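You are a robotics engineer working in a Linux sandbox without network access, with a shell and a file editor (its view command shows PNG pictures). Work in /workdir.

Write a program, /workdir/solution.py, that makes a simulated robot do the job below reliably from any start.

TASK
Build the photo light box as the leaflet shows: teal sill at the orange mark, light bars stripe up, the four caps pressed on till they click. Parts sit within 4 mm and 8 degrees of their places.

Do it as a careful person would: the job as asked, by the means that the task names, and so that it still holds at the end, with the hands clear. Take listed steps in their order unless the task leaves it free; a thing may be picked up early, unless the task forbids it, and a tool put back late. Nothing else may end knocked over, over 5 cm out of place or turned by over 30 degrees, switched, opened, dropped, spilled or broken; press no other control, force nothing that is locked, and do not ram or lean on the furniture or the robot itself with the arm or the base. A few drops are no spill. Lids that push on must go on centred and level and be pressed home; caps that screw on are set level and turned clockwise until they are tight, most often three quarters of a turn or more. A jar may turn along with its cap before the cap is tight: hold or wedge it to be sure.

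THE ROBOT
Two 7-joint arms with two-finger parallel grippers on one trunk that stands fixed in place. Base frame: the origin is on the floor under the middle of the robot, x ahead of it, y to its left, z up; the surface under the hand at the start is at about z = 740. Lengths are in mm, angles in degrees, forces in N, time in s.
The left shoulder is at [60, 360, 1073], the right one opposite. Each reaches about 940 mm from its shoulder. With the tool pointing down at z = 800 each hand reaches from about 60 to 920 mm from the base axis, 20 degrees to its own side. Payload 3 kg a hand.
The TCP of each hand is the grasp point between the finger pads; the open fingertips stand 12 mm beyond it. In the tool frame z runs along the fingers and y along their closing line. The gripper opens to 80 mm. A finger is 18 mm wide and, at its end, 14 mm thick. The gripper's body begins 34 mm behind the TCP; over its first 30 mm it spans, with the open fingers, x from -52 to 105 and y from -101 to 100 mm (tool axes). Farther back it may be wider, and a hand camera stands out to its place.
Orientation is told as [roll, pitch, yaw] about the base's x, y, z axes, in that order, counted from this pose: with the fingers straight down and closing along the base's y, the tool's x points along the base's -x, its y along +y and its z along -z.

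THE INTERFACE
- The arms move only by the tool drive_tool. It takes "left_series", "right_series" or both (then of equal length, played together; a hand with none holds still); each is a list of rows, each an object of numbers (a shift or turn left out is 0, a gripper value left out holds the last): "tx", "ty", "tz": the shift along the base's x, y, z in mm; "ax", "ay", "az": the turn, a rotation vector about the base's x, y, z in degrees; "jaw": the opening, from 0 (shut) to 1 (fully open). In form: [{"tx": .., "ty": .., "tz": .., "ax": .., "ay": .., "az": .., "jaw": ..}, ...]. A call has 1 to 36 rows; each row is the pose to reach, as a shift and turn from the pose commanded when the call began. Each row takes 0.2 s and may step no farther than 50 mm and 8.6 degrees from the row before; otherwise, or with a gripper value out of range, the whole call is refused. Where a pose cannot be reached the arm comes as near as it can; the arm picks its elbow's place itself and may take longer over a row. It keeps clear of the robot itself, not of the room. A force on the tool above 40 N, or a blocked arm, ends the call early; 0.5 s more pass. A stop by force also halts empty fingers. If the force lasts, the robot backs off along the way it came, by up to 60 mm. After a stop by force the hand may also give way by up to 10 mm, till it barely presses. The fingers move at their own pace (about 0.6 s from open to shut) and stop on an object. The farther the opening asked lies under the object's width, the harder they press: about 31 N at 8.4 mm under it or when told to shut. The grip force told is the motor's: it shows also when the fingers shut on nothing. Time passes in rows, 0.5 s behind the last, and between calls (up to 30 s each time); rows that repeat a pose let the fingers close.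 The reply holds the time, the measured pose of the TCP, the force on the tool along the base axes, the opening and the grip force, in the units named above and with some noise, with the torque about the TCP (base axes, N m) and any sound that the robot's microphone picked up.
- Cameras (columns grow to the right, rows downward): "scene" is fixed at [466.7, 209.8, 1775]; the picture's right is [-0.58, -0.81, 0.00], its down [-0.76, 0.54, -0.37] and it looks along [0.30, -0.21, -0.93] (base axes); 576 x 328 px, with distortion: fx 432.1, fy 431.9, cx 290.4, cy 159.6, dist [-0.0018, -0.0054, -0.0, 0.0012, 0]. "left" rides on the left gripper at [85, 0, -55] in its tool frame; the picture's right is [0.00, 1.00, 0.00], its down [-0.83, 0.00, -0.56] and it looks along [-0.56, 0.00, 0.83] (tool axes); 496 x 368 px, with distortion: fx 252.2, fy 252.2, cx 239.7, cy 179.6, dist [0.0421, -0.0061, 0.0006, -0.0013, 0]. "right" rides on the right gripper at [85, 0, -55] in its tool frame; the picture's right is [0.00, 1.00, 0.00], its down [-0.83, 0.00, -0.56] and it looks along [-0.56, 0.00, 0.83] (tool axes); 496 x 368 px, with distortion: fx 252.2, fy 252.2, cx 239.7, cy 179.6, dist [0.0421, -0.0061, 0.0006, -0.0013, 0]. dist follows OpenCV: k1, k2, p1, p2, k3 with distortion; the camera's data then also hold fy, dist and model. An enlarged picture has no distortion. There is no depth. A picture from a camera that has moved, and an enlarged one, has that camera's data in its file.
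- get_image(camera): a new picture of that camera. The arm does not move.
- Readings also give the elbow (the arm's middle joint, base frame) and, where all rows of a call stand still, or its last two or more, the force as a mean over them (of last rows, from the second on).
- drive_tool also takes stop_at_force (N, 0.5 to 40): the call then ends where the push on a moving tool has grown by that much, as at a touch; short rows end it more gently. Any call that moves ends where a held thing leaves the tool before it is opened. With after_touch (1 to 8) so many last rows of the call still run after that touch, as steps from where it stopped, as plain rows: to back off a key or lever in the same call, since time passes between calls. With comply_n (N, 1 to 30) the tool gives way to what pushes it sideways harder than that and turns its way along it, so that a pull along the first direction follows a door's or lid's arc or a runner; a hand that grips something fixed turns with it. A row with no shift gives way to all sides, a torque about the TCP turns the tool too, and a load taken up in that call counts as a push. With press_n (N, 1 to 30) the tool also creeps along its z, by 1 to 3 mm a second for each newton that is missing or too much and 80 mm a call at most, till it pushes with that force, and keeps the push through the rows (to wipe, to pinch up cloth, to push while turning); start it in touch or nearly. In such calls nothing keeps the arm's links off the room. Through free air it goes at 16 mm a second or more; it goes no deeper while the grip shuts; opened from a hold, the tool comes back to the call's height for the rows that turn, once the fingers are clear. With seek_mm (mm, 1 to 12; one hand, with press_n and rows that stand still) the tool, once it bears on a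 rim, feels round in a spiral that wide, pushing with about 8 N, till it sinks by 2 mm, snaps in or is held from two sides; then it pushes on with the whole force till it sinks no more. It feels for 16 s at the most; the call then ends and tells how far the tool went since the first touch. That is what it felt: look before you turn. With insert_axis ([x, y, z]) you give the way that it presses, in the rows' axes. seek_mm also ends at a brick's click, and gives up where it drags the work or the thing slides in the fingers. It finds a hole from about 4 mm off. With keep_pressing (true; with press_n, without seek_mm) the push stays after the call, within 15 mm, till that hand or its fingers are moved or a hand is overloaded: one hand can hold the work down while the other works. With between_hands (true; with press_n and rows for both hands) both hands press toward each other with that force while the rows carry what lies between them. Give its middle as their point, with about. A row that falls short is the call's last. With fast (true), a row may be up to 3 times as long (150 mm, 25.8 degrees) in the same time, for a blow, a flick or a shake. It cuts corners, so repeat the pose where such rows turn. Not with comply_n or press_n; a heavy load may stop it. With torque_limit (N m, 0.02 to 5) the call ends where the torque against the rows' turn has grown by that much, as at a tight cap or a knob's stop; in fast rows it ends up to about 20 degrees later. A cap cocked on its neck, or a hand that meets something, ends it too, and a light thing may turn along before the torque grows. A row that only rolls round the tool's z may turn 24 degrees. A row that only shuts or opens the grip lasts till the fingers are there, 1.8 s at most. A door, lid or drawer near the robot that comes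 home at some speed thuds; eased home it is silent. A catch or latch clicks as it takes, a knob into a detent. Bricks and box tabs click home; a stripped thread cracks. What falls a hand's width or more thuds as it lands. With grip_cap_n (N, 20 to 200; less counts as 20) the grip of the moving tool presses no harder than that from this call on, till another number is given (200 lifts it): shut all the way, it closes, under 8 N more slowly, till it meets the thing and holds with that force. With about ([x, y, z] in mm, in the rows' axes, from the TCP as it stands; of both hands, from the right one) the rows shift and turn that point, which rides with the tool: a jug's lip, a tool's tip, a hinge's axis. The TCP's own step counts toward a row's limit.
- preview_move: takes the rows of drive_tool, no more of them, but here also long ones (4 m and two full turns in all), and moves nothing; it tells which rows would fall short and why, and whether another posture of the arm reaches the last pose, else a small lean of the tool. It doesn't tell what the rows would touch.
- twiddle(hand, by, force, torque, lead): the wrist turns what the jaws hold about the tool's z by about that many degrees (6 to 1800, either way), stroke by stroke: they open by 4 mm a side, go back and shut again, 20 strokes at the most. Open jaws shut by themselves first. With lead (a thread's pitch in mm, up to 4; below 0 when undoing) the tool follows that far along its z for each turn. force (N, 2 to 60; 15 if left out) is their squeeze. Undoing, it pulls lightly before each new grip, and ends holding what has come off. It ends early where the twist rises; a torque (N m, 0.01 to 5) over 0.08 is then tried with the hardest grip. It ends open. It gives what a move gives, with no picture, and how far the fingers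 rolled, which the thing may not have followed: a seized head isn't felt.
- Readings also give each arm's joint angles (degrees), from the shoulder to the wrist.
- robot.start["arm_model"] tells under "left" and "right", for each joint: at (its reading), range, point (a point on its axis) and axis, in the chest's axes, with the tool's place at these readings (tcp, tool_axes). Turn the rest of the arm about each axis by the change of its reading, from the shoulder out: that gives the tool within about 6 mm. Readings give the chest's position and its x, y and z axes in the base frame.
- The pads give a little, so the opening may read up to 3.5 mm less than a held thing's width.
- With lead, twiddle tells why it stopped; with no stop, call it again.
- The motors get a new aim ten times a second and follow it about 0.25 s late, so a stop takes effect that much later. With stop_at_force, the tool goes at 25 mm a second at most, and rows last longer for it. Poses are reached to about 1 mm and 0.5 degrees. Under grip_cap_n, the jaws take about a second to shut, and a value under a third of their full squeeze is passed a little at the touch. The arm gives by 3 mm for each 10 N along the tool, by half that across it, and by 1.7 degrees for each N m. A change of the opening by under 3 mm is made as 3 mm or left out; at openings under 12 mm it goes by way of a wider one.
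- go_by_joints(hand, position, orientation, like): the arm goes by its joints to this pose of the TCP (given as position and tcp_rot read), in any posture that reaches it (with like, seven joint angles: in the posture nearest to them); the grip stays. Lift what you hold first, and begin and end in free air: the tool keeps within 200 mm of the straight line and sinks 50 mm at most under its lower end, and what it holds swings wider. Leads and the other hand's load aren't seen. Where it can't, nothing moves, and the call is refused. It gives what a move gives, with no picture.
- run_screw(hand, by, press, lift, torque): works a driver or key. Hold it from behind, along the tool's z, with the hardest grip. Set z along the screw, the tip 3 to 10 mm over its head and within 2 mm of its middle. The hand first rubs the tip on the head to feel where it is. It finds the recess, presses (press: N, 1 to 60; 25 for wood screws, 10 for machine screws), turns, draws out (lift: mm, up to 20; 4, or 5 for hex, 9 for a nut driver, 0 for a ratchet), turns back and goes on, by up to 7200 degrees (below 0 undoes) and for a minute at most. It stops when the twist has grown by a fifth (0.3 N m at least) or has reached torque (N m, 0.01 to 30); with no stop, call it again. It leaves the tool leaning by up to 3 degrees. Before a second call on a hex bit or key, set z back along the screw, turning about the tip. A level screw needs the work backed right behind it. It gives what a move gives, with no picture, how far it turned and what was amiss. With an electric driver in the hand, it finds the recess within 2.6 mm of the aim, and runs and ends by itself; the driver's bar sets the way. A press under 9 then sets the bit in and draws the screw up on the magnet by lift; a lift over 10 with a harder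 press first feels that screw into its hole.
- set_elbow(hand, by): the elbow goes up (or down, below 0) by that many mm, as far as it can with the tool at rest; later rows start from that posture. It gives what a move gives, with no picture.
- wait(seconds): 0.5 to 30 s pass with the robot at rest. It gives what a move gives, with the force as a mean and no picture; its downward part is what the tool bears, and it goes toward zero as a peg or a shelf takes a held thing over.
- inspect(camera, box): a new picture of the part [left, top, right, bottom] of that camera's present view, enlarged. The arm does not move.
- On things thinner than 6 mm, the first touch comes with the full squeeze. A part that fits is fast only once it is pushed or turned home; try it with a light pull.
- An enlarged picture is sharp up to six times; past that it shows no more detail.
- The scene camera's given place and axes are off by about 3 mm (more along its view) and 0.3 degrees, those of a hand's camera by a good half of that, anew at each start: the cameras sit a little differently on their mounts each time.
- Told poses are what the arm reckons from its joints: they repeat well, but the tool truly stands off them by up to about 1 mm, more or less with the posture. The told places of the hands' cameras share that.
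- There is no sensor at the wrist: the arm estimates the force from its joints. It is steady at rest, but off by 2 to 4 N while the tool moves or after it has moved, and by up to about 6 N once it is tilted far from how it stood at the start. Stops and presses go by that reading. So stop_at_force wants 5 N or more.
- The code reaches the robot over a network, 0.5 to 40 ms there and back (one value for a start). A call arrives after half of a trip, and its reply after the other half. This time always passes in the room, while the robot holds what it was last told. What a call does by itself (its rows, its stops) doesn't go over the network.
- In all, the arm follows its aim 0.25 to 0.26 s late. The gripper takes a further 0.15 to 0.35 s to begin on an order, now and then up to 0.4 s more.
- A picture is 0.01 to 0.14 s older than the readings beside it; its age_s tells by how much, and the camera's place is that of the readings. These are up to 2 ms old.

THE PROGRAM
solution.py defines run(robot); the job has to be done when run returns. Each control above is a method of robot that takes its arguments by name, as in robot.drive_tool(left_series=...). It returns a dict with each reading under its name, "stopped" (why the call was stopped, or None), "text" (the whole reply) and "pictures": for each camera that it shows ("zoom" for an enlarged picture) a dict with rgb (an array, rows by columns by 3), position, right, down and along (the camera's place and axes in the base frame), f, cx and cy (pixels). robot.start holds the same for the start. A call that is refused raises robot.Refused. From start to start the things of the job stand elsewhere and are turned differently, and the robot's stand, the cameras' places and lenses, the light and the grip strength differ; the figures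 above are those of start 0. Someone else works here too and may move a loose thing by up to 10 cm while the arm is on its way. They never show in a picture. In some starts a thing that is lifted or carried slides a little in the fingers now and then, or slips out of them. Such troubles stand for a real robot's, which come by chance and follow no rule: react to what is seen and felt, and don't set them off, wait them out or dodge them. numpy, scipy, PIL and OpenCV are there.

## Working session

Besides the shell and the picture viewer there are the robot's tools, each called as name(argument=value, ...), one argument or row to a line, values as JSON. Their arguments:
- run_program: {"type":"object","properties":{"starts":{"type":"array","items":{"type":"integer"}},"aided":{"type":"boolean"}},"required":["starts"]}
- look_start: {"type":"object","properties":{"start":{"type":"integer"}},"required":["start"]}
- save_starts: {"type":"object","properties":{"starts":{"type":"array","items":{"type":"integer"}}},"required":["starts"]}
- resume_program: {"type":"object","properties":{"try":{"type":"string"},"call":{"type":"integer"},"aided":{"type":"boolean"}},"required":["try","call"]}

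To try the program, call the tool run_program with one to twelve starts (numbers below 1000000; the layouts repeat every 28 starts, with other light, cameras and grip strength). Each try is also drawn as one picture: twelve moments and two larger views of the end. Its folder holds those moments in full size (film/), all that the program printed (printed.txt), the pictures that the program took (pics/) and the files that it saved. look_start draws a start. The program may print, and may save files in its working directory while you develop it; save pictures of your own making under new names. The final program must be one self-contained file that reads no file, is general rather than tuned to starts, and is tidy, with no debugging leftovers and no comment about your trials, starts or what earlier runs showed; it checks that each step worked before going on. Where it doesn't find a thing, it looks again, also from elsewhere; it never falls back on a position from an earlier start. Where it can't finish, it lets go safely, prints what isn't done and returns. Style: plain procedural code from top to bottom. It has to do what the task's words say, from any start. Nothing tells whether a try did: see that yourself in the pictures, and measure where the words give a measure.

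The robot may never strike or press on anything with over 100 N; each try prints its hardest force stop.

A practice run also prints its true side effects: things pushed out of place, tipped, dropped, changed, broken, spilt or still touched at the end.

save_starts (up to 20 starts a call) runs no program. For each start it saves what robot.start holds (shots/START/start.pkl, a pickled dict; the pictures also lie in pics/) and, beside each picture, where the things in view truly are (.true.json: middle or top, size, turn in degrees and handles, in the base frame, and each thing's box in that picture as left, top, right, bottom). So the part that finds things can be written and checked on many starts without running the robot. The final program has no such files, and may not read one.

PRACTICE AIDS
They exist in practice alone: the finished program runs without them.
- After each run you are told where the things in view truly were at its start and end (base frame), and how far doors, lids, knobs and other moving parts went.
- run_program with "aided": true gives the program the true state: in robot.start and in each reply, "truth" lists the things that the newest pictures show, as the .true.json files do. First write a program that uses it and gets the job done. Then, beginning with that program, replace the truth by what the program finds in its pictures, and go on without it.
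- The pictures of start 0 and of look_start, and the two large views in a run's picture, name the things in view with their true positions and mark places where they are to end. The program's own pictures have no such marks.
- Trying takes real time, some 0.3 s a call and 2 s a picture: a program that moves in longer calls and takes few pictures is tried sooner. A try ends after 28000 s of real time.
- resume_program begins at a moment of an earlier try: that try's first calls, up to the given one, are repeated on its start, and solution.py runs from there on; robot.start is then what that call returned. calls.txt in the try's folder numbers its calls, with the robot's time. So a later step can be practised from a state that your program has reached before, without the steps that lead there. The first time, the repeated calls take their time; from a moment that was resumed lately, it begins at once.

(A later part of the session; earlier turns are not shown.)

View /workdir/m.png

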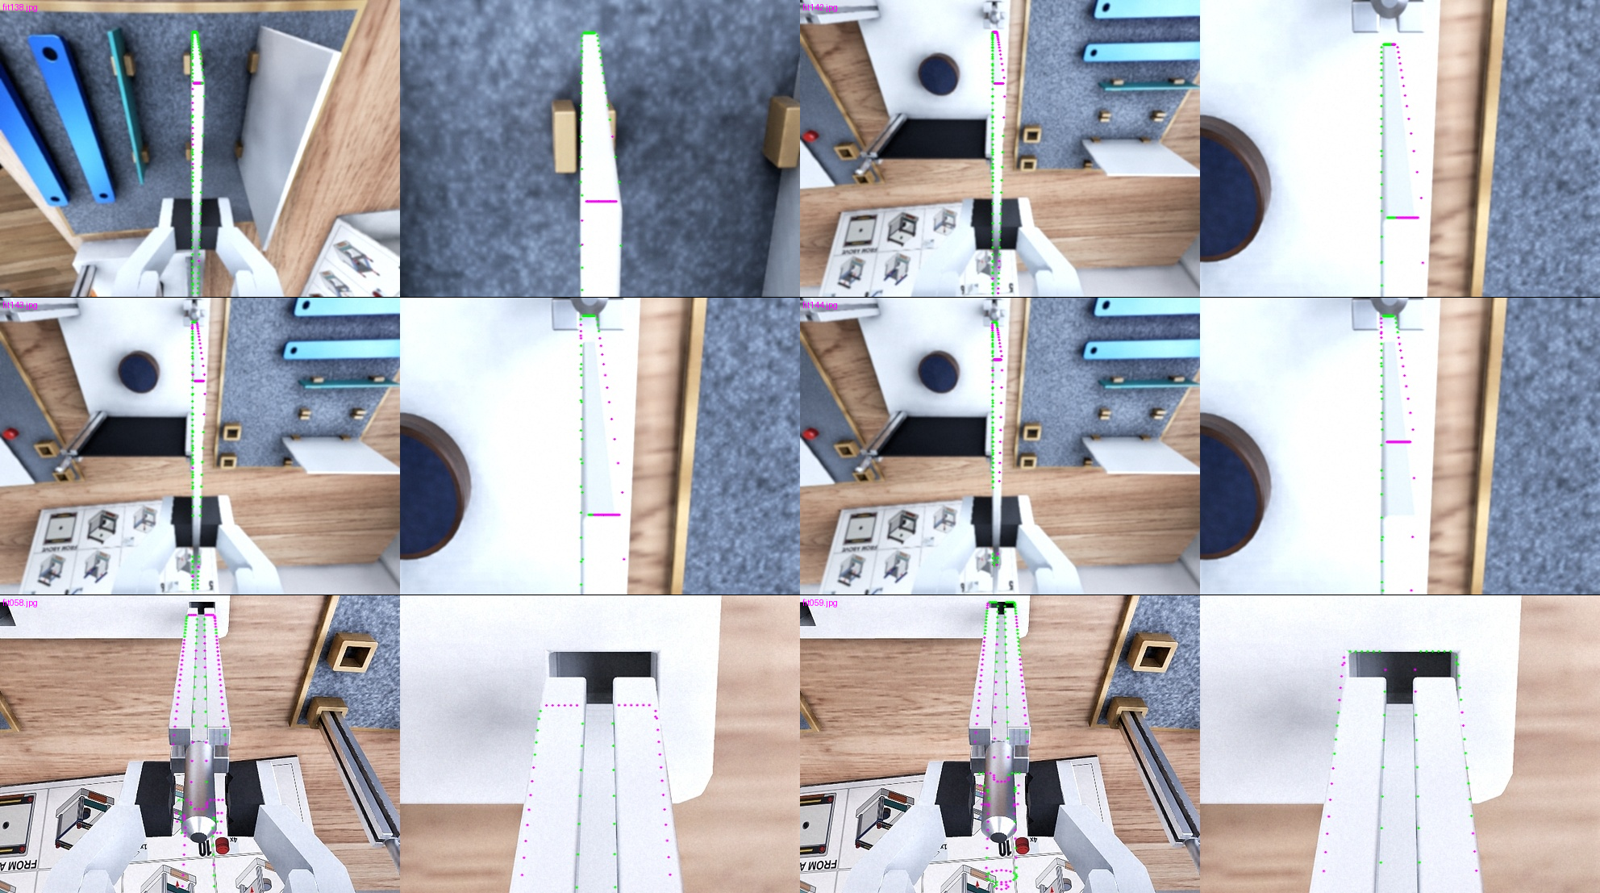

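```bash
cd /workdir && ls dev src && wc -l src/*.py && cat dev/build.sh && cat src/a_geom.py src/b_parts.py
```

```text
dev:
bias.py
build.sh
bundle.py
corner.py
corr.pkl
drops.py
dropview.py
errs.py
force.py
hooks.py
inhand.py
lost_test.py
lostview.py
lt2.py
mini.py
mont.py
plan_test.py
recal.py
resume.txt
rim.py
shape.py
shift_test.py
slides.py
sub.py
sum.sh
t1.py
t2.py
t3.py
t4.py
t5.py
t6.py
t7.py
t8.py
topview.py
vis0.py
x1.py
x2.py
x3.py
x4.py
x5.py
x6.py
x7.py
x8.py
x9.py

src:
a_geom.py
b_parts.py
c_fit.py
d_arm.py
e_look.py
e_lost.py
f_plan.py
g_build.py
h_run.py
  115 src/a_geom.py
  163 src/b_parts.py
  137 src/c_fit.py
  242 src/d_arm.py
  317 src/e_look.py
  192 src/e_lost.py
  177 src/f_plan.py
  319 src/g_build.py
   95 src/h_run.py
 1757 total
#!/bin/bash
cd /workdir; cat src/*.py > solution.py
for f in "$@"; do cat $f >> solution.py; done
python3 -c "import runpy;assert 'run' in runpy.run_path('solution.py');print('built')"
python3 -m pyflakes solution.py 2>/dev/null | grep -v "redefinition\|imported but" | head
from types import SimpleNamespace

import cv2
import numpy as np
from scipy.optimize import least_squares
from scipy.spatial.transform import Rotation

# ---------------------------------------------------------------- poses and solids
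# A pose is a 4 x 4 matrix. A solid is (pose of its middle, half sizes, whether it is round).

UP = np.array([0.0, 0.0, 1.0])


def pose(place=(0, 0, 0), turn=(0, 0, 0)):
    T = np.eye(4)
    T[:3, :3] = cv2.Rodrigues(np.radians(np.array(turn, float)))[0]
    T[:3, 3] = place
    return T


def flat(place, yaw=0.0):
    return pose(place, (0, 0, yaw))


def raised(T, height, way=UP):
    T = np.array(T)
    T[..., :3, 3] += height * way
    return T


def inv(T):
    return np.linalg.inv(T)


def put(T, points):
    return np.asarray(points, float) @ T[:3, :3].T + T[:3, 3]


def turn_of(T):
    return Rotation.from_matrix(T[:3, :3]).as_rotvec(degrees=True)


def yaw_of(T):
    return np.degrees(np.arctan2(T[1, 0], T[0, 0]))


def tilt_of(T):
    return np.degrees(np.arccos(np.clip(T[2, 2], -1, 1)))


def norm(v):
    return np.linalg.norm(v, axis=-1)


def unit(v):
    return v / np.maximum(norm(v), 1e-9)[..., None]


def dot(a, b):
    return (a * b).sum(-1, keepdims=True)


def wrap(angle):
    return (angle + 180) % 360 - 180


def block(x, y, z):
    """A box from its three ranges; a single number stands for a range about zero."""
    ends = np.array([(-r, r) if np.isscalar(r) else sorted(r) for r in (x, y, z)], float)
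    return pose(ends.mean(1)), (ends[:, 1] - ends[:, 0]) / 2, False


def drum(radius, z):
    return block(radius, radius, z)[:2] + (True,)


def moved(T, solids):
    return [(T @ at, half, is_round) for at, half, is_round in solids]


def gaps(poses, halves, solids):
    """For each set of boxes (poses: sets x boxes x 4 x 4), its least gap to the solids, up to 30 mm."""
    least = np.full(len(poses), 30.0)
    if not solids:
        return least
    others, sizes = np.array([s[0] for s in solids]), np.array([s[1] for s in solids])
    extent = np.einsum("pbij,bj->pbi", np.abs(poses[..., :3, :3]), halves)[:, :, None]
    extent = extent + np.einsum("sij,sj->si", np.abs(others[:, :3, :3]), sizes)
    apart = poses[:, :, None, :3, 3] - others[:, :3, 3]
    p, b, s = np.nonzero((np.abs(apart) - extent).max(-1) < 30)
    mine, theirs = poses[p, b, :3, :3].transpose(0, 2, 1), others[s, :3, :3].transpose(0, 2, 1)
    axes = np.concatenate([mine, theirs, np.cross(mine[:, :, None], theirs[:, None]).reshape(-1, 9, 3)], 1)
    axes = axes / np.maximum(norm(axes), 1e-3)[..., None]
    gap = np.abs(axes @ apart[p, b, s][..., None]) - np.abs(axes @ mine.transpose(0, 2, 1)) @ halves[b][..., None]
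    gap -= np.abs(axes @ theirs.transpose(0, 2, 1)) @ sizes[s][..., None]
    np.minimum.at(least, p, gap[..., 0].max(1, initial=-99))
    return least


def hidden(eye, points, solids, grow):
    """Which of the points lie behind one of the solids, grown by that much."""
    out = np.zeros(len(points), bool)
    for at, half, is_round in solids:
        start = (eye - at[:3, 3]) @ at[:3, :3]
        way = (points - eye) @ at[:3, :3] + 1e-9
        ends = np.stack([(-half - grow - start) / way, (half + grow - start) / way])
        enter, leave = ends.min(0).max(1), ends.max(0).min(1)
        if is_round:
            a, b = (way[:, :2] ** 2).sum(1), way[:, :2] @ start[:2]
            root = np.sqrt(np.maximum(b * b - a * (start[:2] @ start[:2] - (half[0] + grow) ** 2), 0))
            enter, leave = np.maximum(enter, (-b - root) / a), np.minimum(leave, (-b + root) / a)
        out |= np.maximum(enter, 0) < np.minimum(leave, 1)
    return out


# ---------------------------------------------------------------- the kit
# Each part has its origin in the middle of its underside, z up and x along its length. An outline gives,
# for an eye in that frame, rows of (edge point, edge direction) and the solids that may hide them.

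TABLE = 740.0
FELT = TABLE + 8
DECK = 32.0             # the top of the base
PITCH = 75.0            # from the middle of the base to a socket, along each side
SHOULDER = 131.7        # the length of a post without its pin
POST_LENGTH = 159.0
SOCKET_DEPTH = 26.0
POST_TOP = DECK - SOCKET_DEPTH + SHOULDER
SIGNS = (-1, 1)


def line(a, b, count):
    a, b = np.array(a, float), np.array(b, float)
    return np.c_[a + (b - a) * (np.arange(count)[:, None] + 0.5) / count, np.tile(unit(b - a), (count, 1))]


def rectangle(x, y, z, counts, trim, middle=(0, 0)):
    rows = np.vstack([line((trim - x, s * y, z), (x - trim, s * y, z), counts[0]) for s in SIGNS]
                     + [line((s * x, trim - y, z), (s * x, y - trim, z), counts[1]) for s in SIGNS])
    return rows + np.r_[middle, 0, 0, 0, 0]


def ring(radius, z, count, x=0.0):
    t = np.arange(count) * 2 * np.pi / count
    return np.c_[x + radius * np.cos(t), radius * np.sin(t), np.full(count, z), -np.sin(t), np.cos(t), 0 * t]


def flanks(radius, z, count, eye):
    """The two lines along which the eye sees an upright cylinder end."""
    angles = np.arctan2(eye[1], eye[0]) + np.arccos(radius / max(norm(eye[:2]), radius)) * np.array(SIGNS)
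    return np.vstack([line((x, y, z[0]), (x, y, z[1]), count)
                      for x, y in zip(radius * np.cos(angles), radius * np.sin(angles))])


def all_round(rows):
    return np.vstack([np.c_[put(T, rows[:, :3]), put(T, rows[:, 3:])]
                      for T in (flat((0, 0, 0), yaw) for yaw in (0, 90, 180, 270))])


def fixed(rows, solids=()):
    return lambda eye: (np.vstack(rows), solids)


def facing(rim, eye):
    """Which points of a rectangle about the origin lie over a side that the eye sees."""
    return dot(rim[:, :2] * (1 - np.abs(rim[:, 3:5])), eye[:2] - rim[:, :2])[:, 0] > 0


SOCKET_EDGES = rectangle(9.5, 9.5, DECK, (8, 8), 1.2, (PITCH, PITCH))
BASE_EDGES = [all_round(SOCKET_EDGES), line((-87.1, -48, DECK), (-87.1, 48, DECK), 20),
              *(line((-93.5, s * 49.75, DECK), (-88, s * 49.75, DECK), 3) for s in SIGNS)]
POST_EDGES = all_round(np.vstack(
    [line((9, 9, 3), (9, 9, SHOULDER - 2), 30), line((4.5, -1.8, SHOULDER), (4.5, 1.8, SHOULDER), 3)]
    + [rows for s in SIGNS for rows in (line((9, s * 2.3, 3), (9, s * 2.3, SHOULDER - 2), 16),
                                        line((9, s * 2.8, SHOULDER), (9, s * 8.5, SHOULDER), 5),
                                        line((5, s * 2.3, SHOULDER), (8.5, s * 2.3, SHOULDER), 3),
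                                        line((9, s * 2.8, 0), (9, s * 8.5, 0), 6))]))
POST_BODY = [block((i * 2.3, i * 9), (j * 2.3, j * 9), (0, SHOULDER)) for i in SIGNS for j in SIGNS] + [
    block(4.5, 4.5, (0, SHOULDER)), drum(4, (SHOULDER, POST_LENGTH - 2.3))]


def base_outline(eye):
    rim = rectangle(95, 95, DECK, (36, 36), 9)
    return np.vstack(BASE_EDGES + [rim[~facing(rim, eye)]]), ()


def post_outline(eye):
    return np.vstack([POST_EDGES, ring(1.75, POST_LENGTH, 8), ring(4, POST_LENGTH - 2.3, 20),
                      flanks(4, (SHOULDER + 2, POST_LENGTH - 3), 9, eye)]), POST_BODY


def round_outline(radius, top_radius, foot, rim, top, hole=4.5):
    return lambda eye: (np.vstack([ring(top_radius, top, 36), ring(radius, rim, 36), ring(radius, foot, 36),
                                   ring(hole, foot, 24), flanks(radius, (foot + 1, rim - 1), 6, eye)]),
                        [drum(radius, (foot, rim))])


def slab_outline(height):
    return fixed([rectangle(69.45, 1.5, z, (24, 30), 0.4) for z in (0, height)]
                 + [line((i * 69.45, j * 1.5, 1), (i * 69.45, j * 1.5, height - 1), 14) for i in SIGNS for j in SIGNS],
                 [block(69.45, 1.5, (0, height))])


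def beam_outline(height, above=(), below=()):
    """The edges of the face that the eye sees, with the marks on it; from the side, also the other face's near edge."""
    def outline(eye):
        z, marks = (height, above) if eye[2] > height / 2 else (0, below)
        rows = [rectangle(87, 11, z, (36, 8), 4), ring(4.7, z, 20, PITCH), ring(4.7, z, 20, -PITCH), *marks]
        if abs(eye[1]) > 1.5 * abs(eye[2]):
            rows.append(line((-83, 11 * np.sign(eye[1]), height - z), (83, 11 * np.sign(eye[1]), height - z), 36))
        return np.vstack(rows), ()
    return outline


def plinth_outline(eye):
    return np.vstack([ring(24, 22, 48), ring(26, 22, 48), ring(27, 0, 48), flanks(27, (1, 20), 6, eye)]), [drum(26.8, (0, 21))]


def roof_outline(eye):
    rows, knob = round_outline(11, 9.1, 14, 23.7, 26)(eye)
    rim = rectangle(84, 62, 8, (30, 24), 2)
    rim[facing(rim, eye), 2] = 5
    return np.vstack([rim, rows[36:]]), knob


def kind(outline, solids, width, grip_height, turns, rest, tips):
    """width and grip_height: where the pads take it; turns: how many turns about z look alike;
    rest: its height on the tray; tips: its points that have to meet something."""
    return SimpleNamespace(outline=outline, solids=solids, width=width, grip_height=grip_height, turns=turns,
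                           rest=rest, tips=np.array(tips, float))


MIDDLE, ENDS, HOLES = [(0, 0, 0)], [(-69.5, 0, 0), (69.5, 0, 0)], [(-PITCH, 0, 0), (PITCH, 0, 0)]
KINDS = dict(
    base=kind(base_outline, [block(95, 95, (0, DECK)), drum(5, (DECK, 44))], 10, 42, 1, TABLE, MIDDLE),
    plinth=kind(plinth_outline, [drum(27, (0, 22))], 54, 15, 24, FELT, MIDDLE),
    post=kind(post_outline, [block(9, 9, (0, SHOULDER)), drum(4, (SHOULDER, POST_LENGTH))], 18, 125, 4, FELT, MIDDLE),
    backdrop=kind(slab_outline(105), [block(69.5, 1.5, (0, 105))], 3, 95, 2, FELT, ENDS),
    diffuser=kind(slab_outline(105), [block(69.5, 1.5, (0, 105))], 3, 95, 2, FELT, ENDS),
    sill=kind(slab_outline(28), [block(69.5, 1.5, (0, 28))], 3, 19, 2, FELT, ENDS),
    rail=kind(beam_outline(8), [block(87, 11, (0, 8))], 22, 4, 2, FELT + 8, HOLES),
    bar=kind(beam_outline(10, [rectangle(40.1, 3, 10, (16, 4), 0.7)], [rectangle(58, 6, 0, (20, 4), 0.7)]),
             [block(87, 11, (0, 10))], 22, 5, 2, FELT + 8, HOLES),
    cap=kind(round_outline(9, 7, 0.2, 12, 14), [drum(9, (0, 14))], 18, 10, 24, FELT, MIDDLE),
    roof=kind(roof_outline, [block(84, 62, (5, 8)), drum(11, (8, 26))], 22, 20, 2, FELT,
              [(-84, 0, 0), (84, 0, 0)]))
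SLABS = ("backdrop", "diffuser", "sill")
BEAMS = ("rail", "bar")

# The two trays, each named for the parts in its first two rests. x runs from the first rest to the back.
TRAYS = dict(
    rail=dict(x=(-20, 290), y=(-173, 107), loose=dict(plinth=1),
              holds=[("rail", 0, 0), ("rail", 52, 0), ("sill", 100.4, 21), ("diffuser", 150.4, 21),
                     ("diffuser", 205.4, 21), ("backdrop", 260.4, 21), ("post", 190, -146), ("post", 260, -146)]),
    bar=dict(x=(-20, 290), y=(-140, 140), loose=dict(cap=4, roof=1),
             holds=[("bar", 0, 0), ("bar", 52, 0), ("post", 190, 112), ("post", 260, 112)]))


def holder_solids(name):
    if name == "post":
        return [block(15, 15, (0, 17))]
    if name in SLABS:
        return [block((s * 38, s * 53), 8, (0, 11)) for s in SIGNS]
    return [block((s * 38, s * 54), 10, (0, 8)) for s in SIGNS]


# The leaflet's steps: each kind of part and its places. The base's x runs from the orange mark to the back.
CORNERS = [(i * PITCH, j * PITCH) for i in SIGNS for j in SIGNS]
STEPS = [("plinth", [flat((0, 0, DECK))]),
         ("post", [flat((x, y, DECK - SOCKET_DEPTH)) for x, y in CORNERS]),
         ("backdrop", [flat((PITCH, 0, DECK), 90)]),
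         ("diffuser", [flat((0, s * PITCH, DECK)) for s in SIGNS]),
         ("sill", [flat((-PITCH, 0, DECK), 90)]),
         ("rail", [flat((0, s * PITCH, POST_TOP)) for s in SIGNS]),
         ("bar", [flat((s * PITCH, 0, POST_TOP + 8), 90) for s in SIGNS]),
         ("cap", [flat((x, y, POST_TOP + 18)) for x, y in CORNERS]),
         ("roof", [flat((0, 0, POST_TOP + 3), 90)])]
```

```bash
cd /workdir && cat src/c_fit.py src/d_arm.py src/e_look.py
```

```text
# ---------------------------------------------------------------- fitting edges to pictures

def project(view, points):
    q = (np.asarray(points, float) - view["eye"][:3, 3]) @ view["eye"][:3, :3]
    depth = np.maximum(q[..., 2], 1e-3)
    x, y = np.clip(q[..., 0] / depth, -3, 3), np.clip(q[..., 1] / depth, -3, 3)
    if view["dist"] is not None:
        k1, k2, p1, p2, k3 = view["dist"]
        r = np.minimum(x * x + y * y, 2)
        s = 1 + r * (k1 + r * (k2 + r * k3))
        x, y = x * s + 2 * p1 * x * y + p2 * (r + 2 * x * x), y * s + p1 * (r + 2 * y * y) + 2 * p2 * x * y
    return np.stack([x * view["f"] + view["cx"], y * view["f"] + view["cy"]], -1)


def inside(view, pixels, border):
    size = np.array(view["image"].shape[1::-1])
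    return ((pixels > border) & (pixels < size - 1 - border)).all(-1)


def sample(image, pixels):
    pixels = pixels.astype(np.float32)
    return cv2.remap(image, pixels[..., 0], pixels[..., 1], cv2.INTER_LINEAR, borderMode=cv2.BORDER_REPLICATE)


def slopes(view, blur):
    """The picture's colour gradients along its rows and columns at that scale."""
    blur = round(float(np.clip(blur, 0.7, 5)) * 2 + 0.01) / 2
    if blur not in view:
        image = cv2.GaussianBlur(view["image"], (0, 0), blur)
        view[blur] = [cv2.Sobel(image, cv2.CV_32F, a, 1 - a, ksize=1) * (blur + 0.5) for a in (1, 0)]
    return view[blur]


def edge_strength(view, blur, pixels, across):
    """The step in colour at these pixels, taken across each point's edge."""
    gx, gy = slopes(view, blur)
    return norm(sample(gx, pixels) * across[:, None, None, 0] + sample(gy, pixels) * across[:, None, None, 1])


def edge_points(view, outline, T, cover):
    """The visible points of an outline: their pixels, normals and motion with the pose."""
    eye = view["eye"][:3, 3]
    rows, own = outline(put(inv(T), eye))
    world = put(T, rows[:, :3])
    pixels = project(view, world)
    keep = inside(view, pixels, 4)
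    keep[keep] = ~(hidden(eye, world[keep], moved(T, own), -0.2) | hidden(eye, world[keep], cover, 0.8))
    rows, pixels = rows[keep], pixels[keep]
    along = project(view, put(T, rows[:, :3] + 0.01 * rows[:, 3:])) - pixels
    along /= np.maximum(norm(along), 1e-9)[:, None]
    motion = np.stack([project(view, put(T @ pose(d[:3], d[3:]), rows[:, :3])) - pixels
                       for d in 0.01 * np.eye(6)], -1) * 100
    scale = view["f"] / np.median(norm(world[keep] - eye)) if keep.any() else 1.0
    return dict(view=view, rows=rows, pixels=pixels, along=along, across=along[:, ::-1] * (-1, 1), motion=motion, scale=scale)


def nearest_edges(points, reach):
    """For each point, how far across its edge the picture's edge lies, and how clear that is."""
    reach = max(reach * points["scale"], 2.0)
    steps = np.arange(-np.ceil(reach) - 1, np.ceil(reach) + 1.1, 0.5)
    line = points["pixels"][:, None] + steps[None, :, None] * points["across"][:, None]
    stride = max(0.4 * points["scale"], 1.0) * points["along"][:, None]
    strength = sum(edge_strength(points["view"], 0.12 * points["scale"], line + k * stride, points["across"])
                   for k in (-1, 0, 1)) / 3
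    before, middle, after = strength[:, :-2], strength[:, 1:-1], strength[:, 2:]
    merit = np.sqrt(middle) * ((middle >= before) & (middle > after)) / (1 + (steps[1:-1] / reach) ** 2)
    pick = np.arange(len(merit)), merit.argmax(1)
    bend = np.minimum(before[pick] - 2 * middle[pick] + after[pick], -1e-6)
    offset = steps[1:-1][pick[1]] + 0.25 * np.clip((before[pick] - after[pick]) / bend, -1, 1)
    return offset, np.clip((middle[pick] - 6) / 24, 0, 1) * (merit[pick] > 0)


def refine(views, outline, guess, spread, cover, change, reaches):
    """Improves a change of pose by robust least squares; also gives the share of edges that agree."""
    for reach in reaches:
        normal = np.diag(1 / np.maximum(spread, 1e-4) ** 2)
        pull = -normal @ change
        weight = count = 0.0
        for view in views:
            points = edge_points(view, outline, guess @ pose(change[:3], change[3:]), cover)
            if not len(points["pixels"]):
                continue
            offset, clear = nearest_edges(points, reach)
            slope = np.einsum("ni,nij->nj", points["across"], points["motion"])
            noise = max(0.5, 0.12 * points["scale"])
            w = clear / (1 + (offset / max(noise, 0.35 * reach * points["scale"])) ** 2) / (2.5 * noise) ** 2
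            normal += slope.T @ (slope * w[:, None])
            pull += slope.T @ (offset * w)
            weight += (clear * np.exp(-0.5 * (offset / (1.8 * noise)) ** 2)).sum()
            count += len(offset)
        change = change + np.linalg.solve(normal, pull)
    return change, weight / max(count, 12, 25 * len(views) - 25)


def about(outline, pivot):
    """The same outline, told in a frame that stands at the pivot."""
    back = inv(pivot)

    def turned(eye):
        rows, solids = outline(put(pivot, eye))
        return np.c_[put(back, rows[:, :3]), rows[:, 3:] @ back[:3, :3].T], moved(back, solids)
    return turned


def fit(views, outline, guess, spread, cover=(), search=None, pivot=np.eye(4)):
    """The pose near a guess at which an outline matches the pictures best.

    spread: how far the guess may be off (mm and degrees, in the pivot's axes); search: the same for a wider,
    coarse search that comes first. Gives the pose and the share of edges that agree.
    """
    spread, outline, guess = np.array(spread, float), about(outline, pivot), guess @ pivot
    starts = [np.zeros(6)]
    if search is not None:
        search = np.array(search, float)
        sets = [p for p in (edge_points(v, outline, guess, cover) for v in views) if len(p["pixels"])]
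        random = np.random.default_rng(0)
        tries, size = random.uniform(-1, 1, (3000, 6)) * search, search / 8
        for blur in (0.7, 0.4, 0.25):
            score = np.zeros(len(tries))
            for p in sets:
                some = slice(None, None, len(p["pixels"]) // 120 + 1)
                pixels = p["pixels"][some, None] + np.einsum("nij,kj->nki", p["motion"][some], tries)
                strength = edge_strength(p["view"], blur * p["scale"], pixels, p["across"][some])
                score += (strength / (strength + 40)).sum(0) * some.step
            starts = []
            for candidate in tries[np.argsort(-score)[:400]]:
                if len(starts) < 5 and all((np.abs(candidate - s) > search / 6).any() for s in starts):
                    starts.append(candidate)
            tries = np.repeat(starts, 200, 0) + random.normal(size=(200 * len(starts), 6)) * size
            size = size / 2.5
        spread = np.maximum(spread, search)
    results = [refine(views, outline, guess, spread, cover, s, (1.2, 0.8, 0.6)) for s in starts]
    change = max(results, key=lambda r: r[1])[0]
    change, support = refine(views, outline, guess, spread, cover, change, (0.5, 0.4, 0.4))
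    return guess @ pose(change[:3], change[3:]) @ inv(pivot), support


# ---------------------------------------------------------------- the arms

HANDS = ("left", "right")
SIDE = dict(left=1, right=-1)
DOWN = pose(turn=(0, 180, 0))           # the tool pointing down, its camera on the -x side
PAD = 3.2                               # the middle of the pads lies so far beyond the TCP
STRETCH_LIMIT = 712.0                   # from shoulder to wrist
TWIST_LIMIT = 158.0                     # the last joint, from the middle of its range
PALM = [block(23, 103, (-34, -60)), block(32, 103, (-60, -104)), block((-53, -30), 16, (-44, -84)),
        (pose((94, 0, -67), (0, -34, 0)), np.array([13.0, 14, 13]), False),
        (pose((56, 0, -84), (0, -22, 0)), np.array([32.0, 7, 6]), False),
        block(45, 45, (-104, -255)), block(28, 92, (-104, -160))]

S = SimpleNamespace()                   # what is known of the robot and the things in this run


class Trouble(Exception):
    """A step did not work out."""


def act(name, **arguments):
    try:
        reply = getattr(S.robot, name)(**arguments)
    except S.robot.Refused as refusal:
        raise Trouble(f"{name} was refused: {refusal}") from None
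    if "left_position" in reply:
        S.now = reply
    S.heard += [text for text in reply["text"].splitlines() if text.startswith("heard")]
    return reply


def tool(hand):
    T = pose(S.now[hand + "_position"])
    T[:3, :3] = Rotation.from_euler("xyz", S.now[hand + "_tcp_rot"], degrees=True).as_matrix()
    return T @ DOWN


def opening(hand):
    return S.now[hand + "_grip_width"]


def holding(hand):
    return opening(hand) > max(KINDS[S.held.kind].width - 4, 1)


def finger_solids(width):
    return [solid for s in SIGNS for solid in (
        block(9.5, (s * (width / 2 - 1), s * (width / 2 + 14.5)), (-6, 12)),
        block(11, (s * (width / 2 + 5), s * (width / 2 + 21)), (-6, -16)),
        block(11, (s * (width / 2 + 8), s * (width / 2 + 27)), (-16, -34)))]


def posture(hand, tools):
    """For tool poses, with the elbow up: the arm's stretch, the last joint's twist, the wrist and the forearm."""
    z = tools[:, :3, 2]
    hub = tools[:, :3, 3] - 207 * z - S.shoulder[hand]
    forearm = unit(hub)
    for _ in range(3):
        outward = unit(forearm - dot(forearm, z) * z)
        wrist = hub - 88 * outward
        span, way = norm(wrist), unit(wrist)
        dip = np.arccos(np.clip((393 ** 2 + span ** 2 - 327 ** 2) / (786 * span), -1, 1))[:, None] + 0.21
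        forearm = np.cos(dip) * way + np.sin(dip) * unit(way[:, 2:] * way - UP)
    x = tools[:, :3, 0]
    twist = np.degrees(np.arctan2(dot(np.cross(outward, x), z), -dot(outward, x)))[:, 0]
    return span, wrap(twist + 45 * SIDE[hand]), wrist + S.shoulder[hand], way


def arm_boxes(hand, tools, solids):
    """The boxes of the solids that ride on the tool, and of the wrist and forearm, at these tool poses."""
    _, _, wrist, way = posture(hand, tools)
    link = np.tile(np.eye(4), (len(tools), 1, 1))
    along = unit(way - 0.2 * UP)
    across = unit(np.cross(UP, along))
    link[:, :3] = np.stack([along, across, np.cross(along, across), wrist - 90 * along], -1)
    poses = np.concatenate([tools[:, None] @ np.array([s[0] for s in solids]), link[:, None]], 1)
    return poses, np.array([s[1] for s in solids] + [(155, 75, 58)])


def part_solids(leave_out=()):
    return [solid for part in S.parts if not (part.lost or any(part is other for other in (S.held, *leave_out)))
            for solid in moved(part.at, KINDS[part.kind].solids)]


def carried():
    return moved(S.held.in_hand, KINDS[S.held.kind].solids) if S.held else []


def clearance(hand, tools, width, load=(), leave_out=()):
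    """How far the arm and its load stay from everything else at each of these tool poses."""
    other = HANDS[hand == "left"]
    poses, halves = arm_boxes(other, tool(other)[None], PALM)
    room = S.furniture + part_solids(leave_out)
    if other == S.busy:
        poses, halves = arm_boxes(other, parking(other)[None], PALM)
    room = room + [(at, half + 15, False) for at, half in zip(poses[0], halves)]
    return gaps(*arm_boxes(hand, np.array(tools), PALM + finger_solids(width) + list(load)), room)


def in_reach(hand, tools, spare=0.0):
    span, twist, _, _ = posture(hand, np.array(tools))
    return (span < STRETCH_LIMIT - spare) & (np.abs(twist) < TWIST_LIMIT - spare)


def drawn_in(hand, T):
    """The pose, shifted toward the shoulder as far as it takes to be well in reach."""
    inward = pose(4 * unit((S.shoulder[hand] - T[:3, 3]) * (1, 1, 0)))
    while posture(hand, T[None])[0][0] > STRETCH_LIMIT - 8:
        T = inward @ T
    return T


def coordinates(hand, T):
    """Place, tilt and yaw of a tool pose; the yaw is counted the way that the wrist can turn."""
    axis = np.cross(-UP, T[:3, 2])
    tilt = unit(axis) * np.degrees(np.arctan2(norm(axis), -T[2, 2]))
    _, twist, _, way = posture(hand, T[None])
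    about = np.degrees(np.arctan2(way[0, 1], way[0, 0])) + twist[0] - 45 * SIDE[hand]
    return np.r_[T[:3, 3], tilt[:2], about + wrap(yaw_of(pose(turn=-tilt) @ T @ DOWN) - about)]


def between(hand, start, end, step, eased=True):
    """Tool poses from start to end, at most step mm apart."""
    a, b = coordinates(hand, start), coordinates(hand, end)
    rows = max(norm(b[:3] - a[:3]) / step, (norm(b[3:5] - a[3:5]) + abs(b[5] - a[5])) / min(8, step), 0.5)
    count = int(np.ceil(rows * 1.3 if eased else rows))
    t = np.arange(1, count + 1) / count
    t = t - 0.045 * np.sin(2 * np.pi * t) if eased else t
    return [pose(c[:3], (c[3], c[4], 0)) @ flat((0, 0, 0), c[5]) @ DOWN for c in a + t[:, None] * (b - a)]


def drive(hand, poses, **options):
    """Takes the tool through the poses; tells why it stopped early, if it did."""
    start = tool(hand)
    for first in range(0, len(poses), 36):
        rows = [dict(zip(("tx", "ty", "tz", "ax", "ay", "az"),
                         map(float, np.r_[T[:3, 3] - start[:3, 3], turn_of(T @ inv(start))])))
                for T in poses[first:first + 36]]
        reply = act("drive_tool", **{hand + "_series": rows}, **options)
        if S.held and not holding(hand):
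            raise Trouble(f"the {S.held.kind} slipped out of the fingers")
        if reply["stopped"]:
            return reply["stopped"]
        start = poses[first:first + 36][-1]
    return None


def shift(hand, by, step, **options):
    start = tool(hand)
    return drive(hand, between(hand, start, pose(by) @ start, step, eased=False), **options)


def rest():
    act("wait", seconds=0.5)


def set_opening(hand, width):
    act("drive_tool", **{hand + "_series": [dict(jaw=float(np.clip(width / 80, 0, 1)))] * 2})


def follow(hand, stops, step):
    """Moves through free air by way of these poses."""
    poses = [tool(hand)]
    for stop in stops:
        poses += between(hand, poses[-1], stop, step) + [stop]
    stopped = drive(hand, poses[1:])
    if stopped:
        raise Trouble(f"the {hand} arm was stopped: {stopped}")
    if norm(tool(hand)[:3, 3] - stops[-1][:3, 3]) > 12 or norm(turn_of(inv(stops[-1]) @ tool(hand))) > 4:
        raise Trouble(f"the {hand} arm fell short")


def route(hand, goal):
    """The poses by way of which the hand gets to the goal with room to spare."""
    start, width, load = tool(hand), opening(hand), carried()
    ends = clearance(hand, [start, goal], width, load)
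    options = [[goal]]
    for height in np.arange(max(start[2, 3], goal[2, 3]), 1200, 30):
        over = [drawn_in(hand, raised(T, height - T[2, 3])) for T in (start, goal)]
        options.append([over[0], over[1], goal])
    best, least = None, -np.inf
    for stops in options:
        poses = [start]
        for stop in stops:
            poses += between(hand, poses[-1], stop, 12, eased=False)
        poses = np.array(poses)
        wanted = np.full(len(poses), 22.0)
        for end, gap in zip((start, goal), ends):
            aside = norm(poses[:, :2, 3] - end[:2, 3]) + 2 * norm(poses[:, :3, 0] - end[:3, 0]) * 50
< truncated lines 327-406 >
... points=None, margin=0.0):
    """A new picture, enlarged as far as these points and a margin about them allow."""
    view = foreseen(hand, tool(hand))
    size = np.array(view["image"].shape[1::-1])
    low, high = np.zeros(2), size * 1.0
    if points is not None:
        pixels = project(view, points)
        border = margin * view["f"] / norm(points - view["eye"][:3, 3])[:, None]
        low, high = np.clip((pixels - border).min(0), 0, size), np.clip((pixels + border).max(0), 0, size)
    half = size / 2 * np.clip(((high - low) / size).max(), 1 / 6, 1)
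    if half[0] > 0.45 * size[0]:
        return as_view(act("get_image", camera=hand)["pictures"][hand], hand)
    middle = np.clip((low + high) / 2, half, size - half)
    box = [int(v) for v in np.r_[middle - half, middle + half].round()]
    return as_view(act("inspect", camera=hand, box=box)["pictures"]["zoom"], hand)


def cover(hand, T, leave_out=(), with_load=True):
    """All that may hide something from the hand's camera at that tool pose."""
    load = carried() if with_load else []
    return S.holders + part_solids(leave_out) + moved(T, finger_solids(opening(hand)) + load)


def corners(solids, grow=0.0):
    signs = np.array([(i, j, k) for i in SIGNS for j in SIGNS for k in SIGNS])
    return np.vstack([put(at, signs * (half + grow)) for at, half, _ in solids])


def viewpoint(hand, near, points, leave_out=(), slab=None):
    """A tool pose near the given one and turned alike, from which most of the points are to be seen.

    slab: the pose of a thin plate that must not be seen edge on.
    """
    shifts = np.array([(x, y, z) for x in (0, -30, 30, -60, 60, -100, 100) for y in (0, -30, 30, -60, 60, -100, 100)
                       for z in (0, 25, 50, 90)], float)
    shifts = shifts[np.argsort(norm(shifts), kind="stable")]
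    poses = np.array([pose(s + S.attempt % 3 * np.array([-8, 8, 12])) @ near for s in shifts])
    usable = in_reach(hand, poses, 2) & (clearance(hand, poses, opening(hand), carried()) > 10)
    if slab is not None:
        usable &= np.abs((inv(slab) @ poses @ S.mount[hand])[:, 1, 3]) > 25
    best, most = None, -np.inf
    for T, length in zip(poses[usable], norm(shifts[usable])):
        if 1 - length / 400 < most:
            break
        view = foreseen(hand, T)
        seen = inside(view, project(view, points), 18)
        seen[seen] = ~hidden(view["eye"][:3, 3], points[seen], cover(hand, T, leave_out), 1.5)
        if seen.mean() - length / 400 > most:
            best, most = T, seen.mean() - length / 400
    if best is None:
        raise Trouble(f"the {hand} hand has no place to look from")
    return best


def nearest_hand(point):
    return min(S.hands, key=lambda hand: norm(point - S.shoulder[hand]))


def heading(hand, point):
    return np.degrees(np.arctan2(*(point - S.shoulder[hand])[1::-1]))


def overlook(point, turn, back=110, height=340):
    """Takes a hand, turned by that much, to where it sees the table about a point from well above."""
    hand = S.busy if S.held else nearest_hand(point)
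    facing = flat(point * (1, 1, 0), heading(hand, point) - turn * SIDE[hand])
    travel(hand, drawn_in(hand, facing @ pose((-back, 0, TABLE + height)) @ DOWN))
    if opening(hand) < 75 and not S.held:
        set_opening(hand, 80)
    rest()
    return hand


# ---------------------------------------------------------------- finding the things

def colour_mask(view, name):
    image = cv2.GaussianBlur(view["image"], (0, 0), 0.7)
    bright = image[image.min(2) >= np.percentile(image.min(2), 97)].mean(0)
    hue, strength, light = cv2.split(cv2.cvtColor(image * (bright.mean() / bright).astype(np.float32) / 255,
                                                  cv2.COLOR_RGB2HSV))
    light = light / (bright.mean() / 255)
    return dict(base=(hue > 12) & (hue < 36) & (strength > 0.64) & (light > 0.45),
                rail=(hue > 188) & (hue < 232) & (strength > 0.36) & (light > 0.6 - 0.45 * (strength - 0.36)),
                bar=(hue > 43) & (hue < 70) & (strength > 0.42) & (light > 0.45),
                backdrop=(light < 0.33) & (hue > 150), diffuser=(strength < 0.14) & (light > 0.58),
                sill=(hue > 160) & (hue < 192) & (strength > 0.45),
                cap=(((hue < 9) & (strength > 0.45)) | ((hue > 338) & (strength > 0.27))) & (light > 0.2),
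                plinth=(hue > 212) & (hue < 250) & (strength > 0.4) & (light < 0.65),
                roof=(strength < 0.14) & (light > 0.66))[name].astype(np.uint8)


def on_plane(view, pixels, z):
    lens = np.array([[view["f"], 0, view["cx"]], [0, view["f"], view["cy"]], [0, 0, 1]])
    dist = None if view["dist"] is None else np.array(view["dist"], float)
    rays = cv2.undistortPoints(np.array(pixels, float).reshape(-1, 1, 2), lens, dist)[:, 0]
    rays = np.c_[rays, np.ones(len(rays))] @ view["eye"][:3, :3].T
    return view["eye"][:3, 3] + rays * ((z - view["eye"][2, 3]) / np.minimum(rays[:, 2:], -1e-3))


# The patch of colour that gives a part away: its height on the part and the ranges of its length and width.
PATCHES = dict(base=(DECK, (85, 120), (3, 45)), rail=(8, (150, 195), (14, 42)), bar=(10, (66, 95), (2, 14)),
               sill=(20, (115, 170), (1, 50)), cap=(9, (12, 36), (9, 27)), plinth=(22, (36, 68), (32, 60)),
               roof=(8, (150, 190), (108, 145)))
TILTS = dict(plinth=15, roof=3)         # how such a part leans where it lies over a tray's edge


def patches(view, name):
    """Rough poses for the parts of a kind, from the patches of their colour."""
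    height, lengths, widths = PATCHES[name]
    found = []
    for contour in cv2.findContours(colour_mask(view, name), cv2.RETR_LIST, cv2.CHAIN_APPROX_NONE)[0]:
        if len(contour) >= 10:
            points = on_plane(view, contour, KINDS[name].rest + height)[:, :2]
            middle, (length, width), yaw = cv2.minAreaRect(points.astype(np.float32))
            if width > length:
                length, width, yaw = width, length, yaw + 90
            if lengths[0] < length < lengths[1] and widths[0] < width < widths[1]:
                at = flat((*middle, KINDS[name].rest), yaw)
                if name == "base":
                    found += [at @ flat((0, s * (87 + width / 2), 0), s * 90) for s in SIGNS]
                else:
                    found.append(at)
    return found


def sightings(hand, view, name):
    """The poses at which the picture shows parts of a kind, the clearest first."""
    found = []
    for guess in patches(view, name):
        if hidden(view["eye"][:3, 3], guess[None, :3, 3], S.leaflet, 0)[0]:
            continue
        close = picture(hand, corners(moved(guess, KINDS[name].solids)), 15)
        fingers = moved(view["tool"], finger_solids(opening(hand)))
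        top = pose(PATCHES[name][0] * UP)
        search = np.array([8, 8, 0, 0, 0, 4 * (KINDS[name].turns < 24)])
        at, support = fit([close], KINDS[name].outline, guess, search + (0, 0, 2, 0, 0, 0), fingers, search)
        for yaw in range(0, 360, 45) if name in TILTS and support < 0.82 else ():
            tilted = guess @ top @ pose(-2 * UP, put(flat((0, 0, 0), yaw), (TILTS[name], 0, 0))) @ inv(top)
            search = np.array([5, 5, 2, TILTS[name] / 3, TILTS[name] / 3, search[5]])
            other, better = fit([close], KINDS[name].outline, tilted, search, fingers, search, top)
            if better > support:
                at, support = other, better
        if support > 0.5 and all(norm(at[:2, 3] - other[:2, 3]) > 12 for _, other in found):
            found.append((support, at))
    return [at for _, at in sorted(found, key=lambda f: -f[0])]


def tray_outline(name):
    (x0, x1), (y0, y1) = TRAYS[name]["x"], TRAYS[name]["y"]
    return fixed([rectangle((x1 - x0) / 2 - 6, (y1 - y0) / 2 - 6, 0, (40, 40), 6, ((x0 + x1) / 2, (y0 + y1) / 2))])


def find_tray(hand, view, name):
    """A tray's pose, from the two parts in its first rests and from its rim."""
    beams = sorted(sightings(hand, view, name)[:2], key=lambda at: norm(at[:2, 3]))
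    guesses = []
    for at in beams:
        at = flat((*at[:2, 3], FELT), yaw_of(at) + 90)
        at = at if at[:2, 0] @ at[:2, 3] > 0 else at @ flat((0, 0, 0), 180)
        guesses += [at @ pose((-x, -y, 0)) for _, x, y in TRAYS[name]["holds"][:2]]
    agreed = [a for a in guesses[:2] for b in guesses[2:] if norm(a[:3, 3] - b[:3, 3]) < 12]
    fits = [fit([view], tray_outline(name), guess, 2 * ON_TABLE, moved(view["tool"], finger_solids(80)), 3 * ON_TABLE)
            for guess in agreed or guesses]
    tray, support = max(fits, key=lambda f: f[1], default=(None, 0))
    return tray if agreed or support > 0.55 else None


def add_part(name, at, lost=False):
    """Enters a part; its spread tells how far it may lie from where it is thought to be."""
    tilt, height = dict(plinth=(6, 3), roof=(3, 3)).get(name, (0.2, 0.4))
    spread = (6, 4, 0.4, 4.5, 0.2, 1.5) if name in SLABS else (6, 6, height, tilt, tilt, 1.5 * (KINDS[name].turns < 24))
    part = SimpleNamespace(kind=name, at=at, origin=at, spread=np.array(spread), lost=lost, in_hand=None, place=None)
    S.parts.append(part)
    return part


def add_tray(name, tray):
    """Enters a tray, its holders and the parts to be expected in them."""
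    S.trays[name] = tray
    S.furniture += moved(tray, [block(TRAYS[name]["x"], TRAYS[name]["y"], (-8, 0.5))])
    for held, x, y in TRAYS[name]["holds"]:
        at = tray @ flat((x, y, 0), 90)
        S.holders += moved(at, holder_solids(held))
        S.furniture += moved(at, holder_solids(held))
        add_part(held, raised(at, KINDS[held].rest - FELT + S.base.at[2, 3] - TABLE))


def missing(part):
    part.lost = True
    return Trouble(f"the {part.kind} is not where it was")


def placed(*names):
    return [part for part in S.parts if part.kind in names and part.place is not None]


def loose(name):
    return [part for part in S.parts if part.kind == name and part.place is None]


def tray_middle(name):
    return put(S.trays[name], (np.mean(TRAYS[name]["x"]), np.mean(TRAYS[name]["y"]), 0))


def survey():
    """Finds the base and the two trays, and from them where the leaflet stands."""
    for bearing in (20, -20, 50, -50, 0, 35, -35, 70, -70):
        hand = overlook(put(flat((0, 0, TABLE), bearing), (760, 0, 0)), 25 * S.attempt)
        view = picture(hand)
        for name in TRAYS:
            tray = None if name in S.trays else find_tray(hand, view, name)
            if tray is not None:
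                S.trays[name] = tray
        for at in sightings(hand, view, "base")[:1] if S.base is None else ():
            S.base = add_part("base", at)
        if S.base and len(S.trays) == 2:
            break
    else:
        raise Trouble("the base and the two trays were not all found")
    forward = unit(sum(tray[:3, 0] for tray in S.trays.values()))
    S.bench = flat((0, 0, TABLE), np.degrees(np.arctan2(forward[1], forward[0])))
    rims = put(inv(S.bench), corners([solid for name, tray in S.trays.items() for solid in moved(
        tray, [block(TRAYS[name]["x"], TRAYS[name]["y"], 0)])]))
    S.front, S.back = rims[:, 0].min(), rims[:, 0].max()
    leaflet = S.bench @ pose((S.back + 10, 0, 0), (0, 28, 0))
    S.furniture += moved(leaflet, [block((0, 100), 900, (0, 340))])
    S.leaflet = moved(leaflet, [block((50, 100), 900, (0, 340))])
    S.hands = [hand for hand in HANDS if norm((S.base.at[:3, 3] - S.shoulder[hand])[:2]) < 900
               or any(hand == nearest_hand(tray_middle(name)) for name in TRAYS)]


def take_stock(name):
    """Looks at a tray once more, for its exact place and for the parts that lie loose on it."""
    wanted = TRAYS[name]["loose"]
    for turn in (0, 90, 45):
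        hand = overlook(tray_middle(name), turn)
        view = picture(hand)
        if not loose(name):
            tray = find_tray(hand, view, name)
            add_tray(name, S.trays[name] if tray is None else tray)
        for lying, count in wanted.items():
            for at in sightings(hand, view, lying) if len(loose(lying)) < count else ():
                if len(loose(lying)) < count and all(norm(part.at[:2, 3] - at[:2, 3]) > 14 for part in loose(lying)):
                    add_part(lying, at if lying in TILTS else flat((*at[:2, 3], S.base.at[2, 3] + 8), yaw_of(at)))
        if all(len(loose(lying)) == count for lying, count in wanted.items()):
            return
    for lying, count in wanted.items():
        while len(loose(lying)) < count:
            add_part(lying, pose(tray_middle(name)), lost=True)


def calibrate(hand):
    """Finds how the hand's camera sits, from its own fingers and from the base seen from three sides."""
    looks = []
    for turn in (160, 80, 0):
        facing = flat(S.base.at[:3, 3], heading(hand, S.base.at[:3, 3]) - turn * SIDE[hand])
        travel(hand, drawn_in(hand, facing @ pose((-35, 0, 255)) @ DOWN))
        set_opening(hand, 80)
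        view = picture(hand, corners(moved(S.base.at, [block(95, 95, (DECK, DECK))])), 6)
        at, support = fit([view], KINDS["base"].outline, S.base.at, (8, 8, 6, 0.5, 0.5, 3),
                             cover(hand, view["tool"], [S.base]), (10, 10, 5, 0, 0, 2))
        if support < 0.5 or any(norm(at[:2, 3] - T[:2, 3]) > 16 for _, _, T, _ in looks):
            raise missing(S.base)
        looks.append((view, KINDS["base"].outline, at, cover(hand, view["tool"], [S.base])))
    rows = FINGER_EDGES + np.sign(FINGER_EDGES) * (0, opening(hand) / 2, 0, 0, 0, 0)
    views = [picture(hand, put(tool(hand), rows[s * rows[:, 1] > 0, :3]), 8) for s in SIGNS]
    at, support = fit(views, fixed([rows]), views[0]["tool"], (4, 4, 4, 0.4, 0.4, 0.4), (), (5, 5, 5, 0, 0, 0))
    looks += [(view, fixed([rows]), at, ()) for view in views if support > 0.4]
    matches = []
    for index, (view, outline, at, hiding) in enumerate(looks):
        points = edge_points(view, outline, at, hiding)
        offset, clear = nearest_edges(points, 0.4)
        matches.append((view, points["rows"], points["pixels"] + offset[:, None] * points["across"], points["across"],
                        np.sqrt(clear) / max(points["scale"] / 4, 1), index < 3))

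    def misfit(x):
        base = flat((*looks[2][2][:2, 3], TABLE), yaw_of(looks[2][2])) @ pose(x[6:9], x[9:12])
        errors = [x / np.r_[3, 3, 3, 0.3, 0.3, 0.3, 9, 9, 1.5, 0.2, 0.2, 3, np.full(9, 0.2)]]
        for index, (view, rows, pixels, across, weight, on_base) in enumerate(matches):
            at = pose(x[12 + 3 * index:15 + 3 * index]) @ base if on_base else view["tool"]
            seen = project(dict(view, eye=view["tool"] @ MOUNT @ pose(x[:3], x[3:6])), put(at, rows[:, :3]))
            error = dot(seen - pixels, across)[:, 0] * weight
            errors.append(error / np.sqrt(1 + np.abs(error)))
        return np.concatenate(errors), base

    x = least_squares(lambda x: misfit(x)[0], np.zeros(21)).x
    S.mount[hand] = MOUNT @ pose(x[:3], x[3:6])
    base = misfit(x)[1]
    S.base.at = flat(base[:3, 3], yaw_of(base))
```

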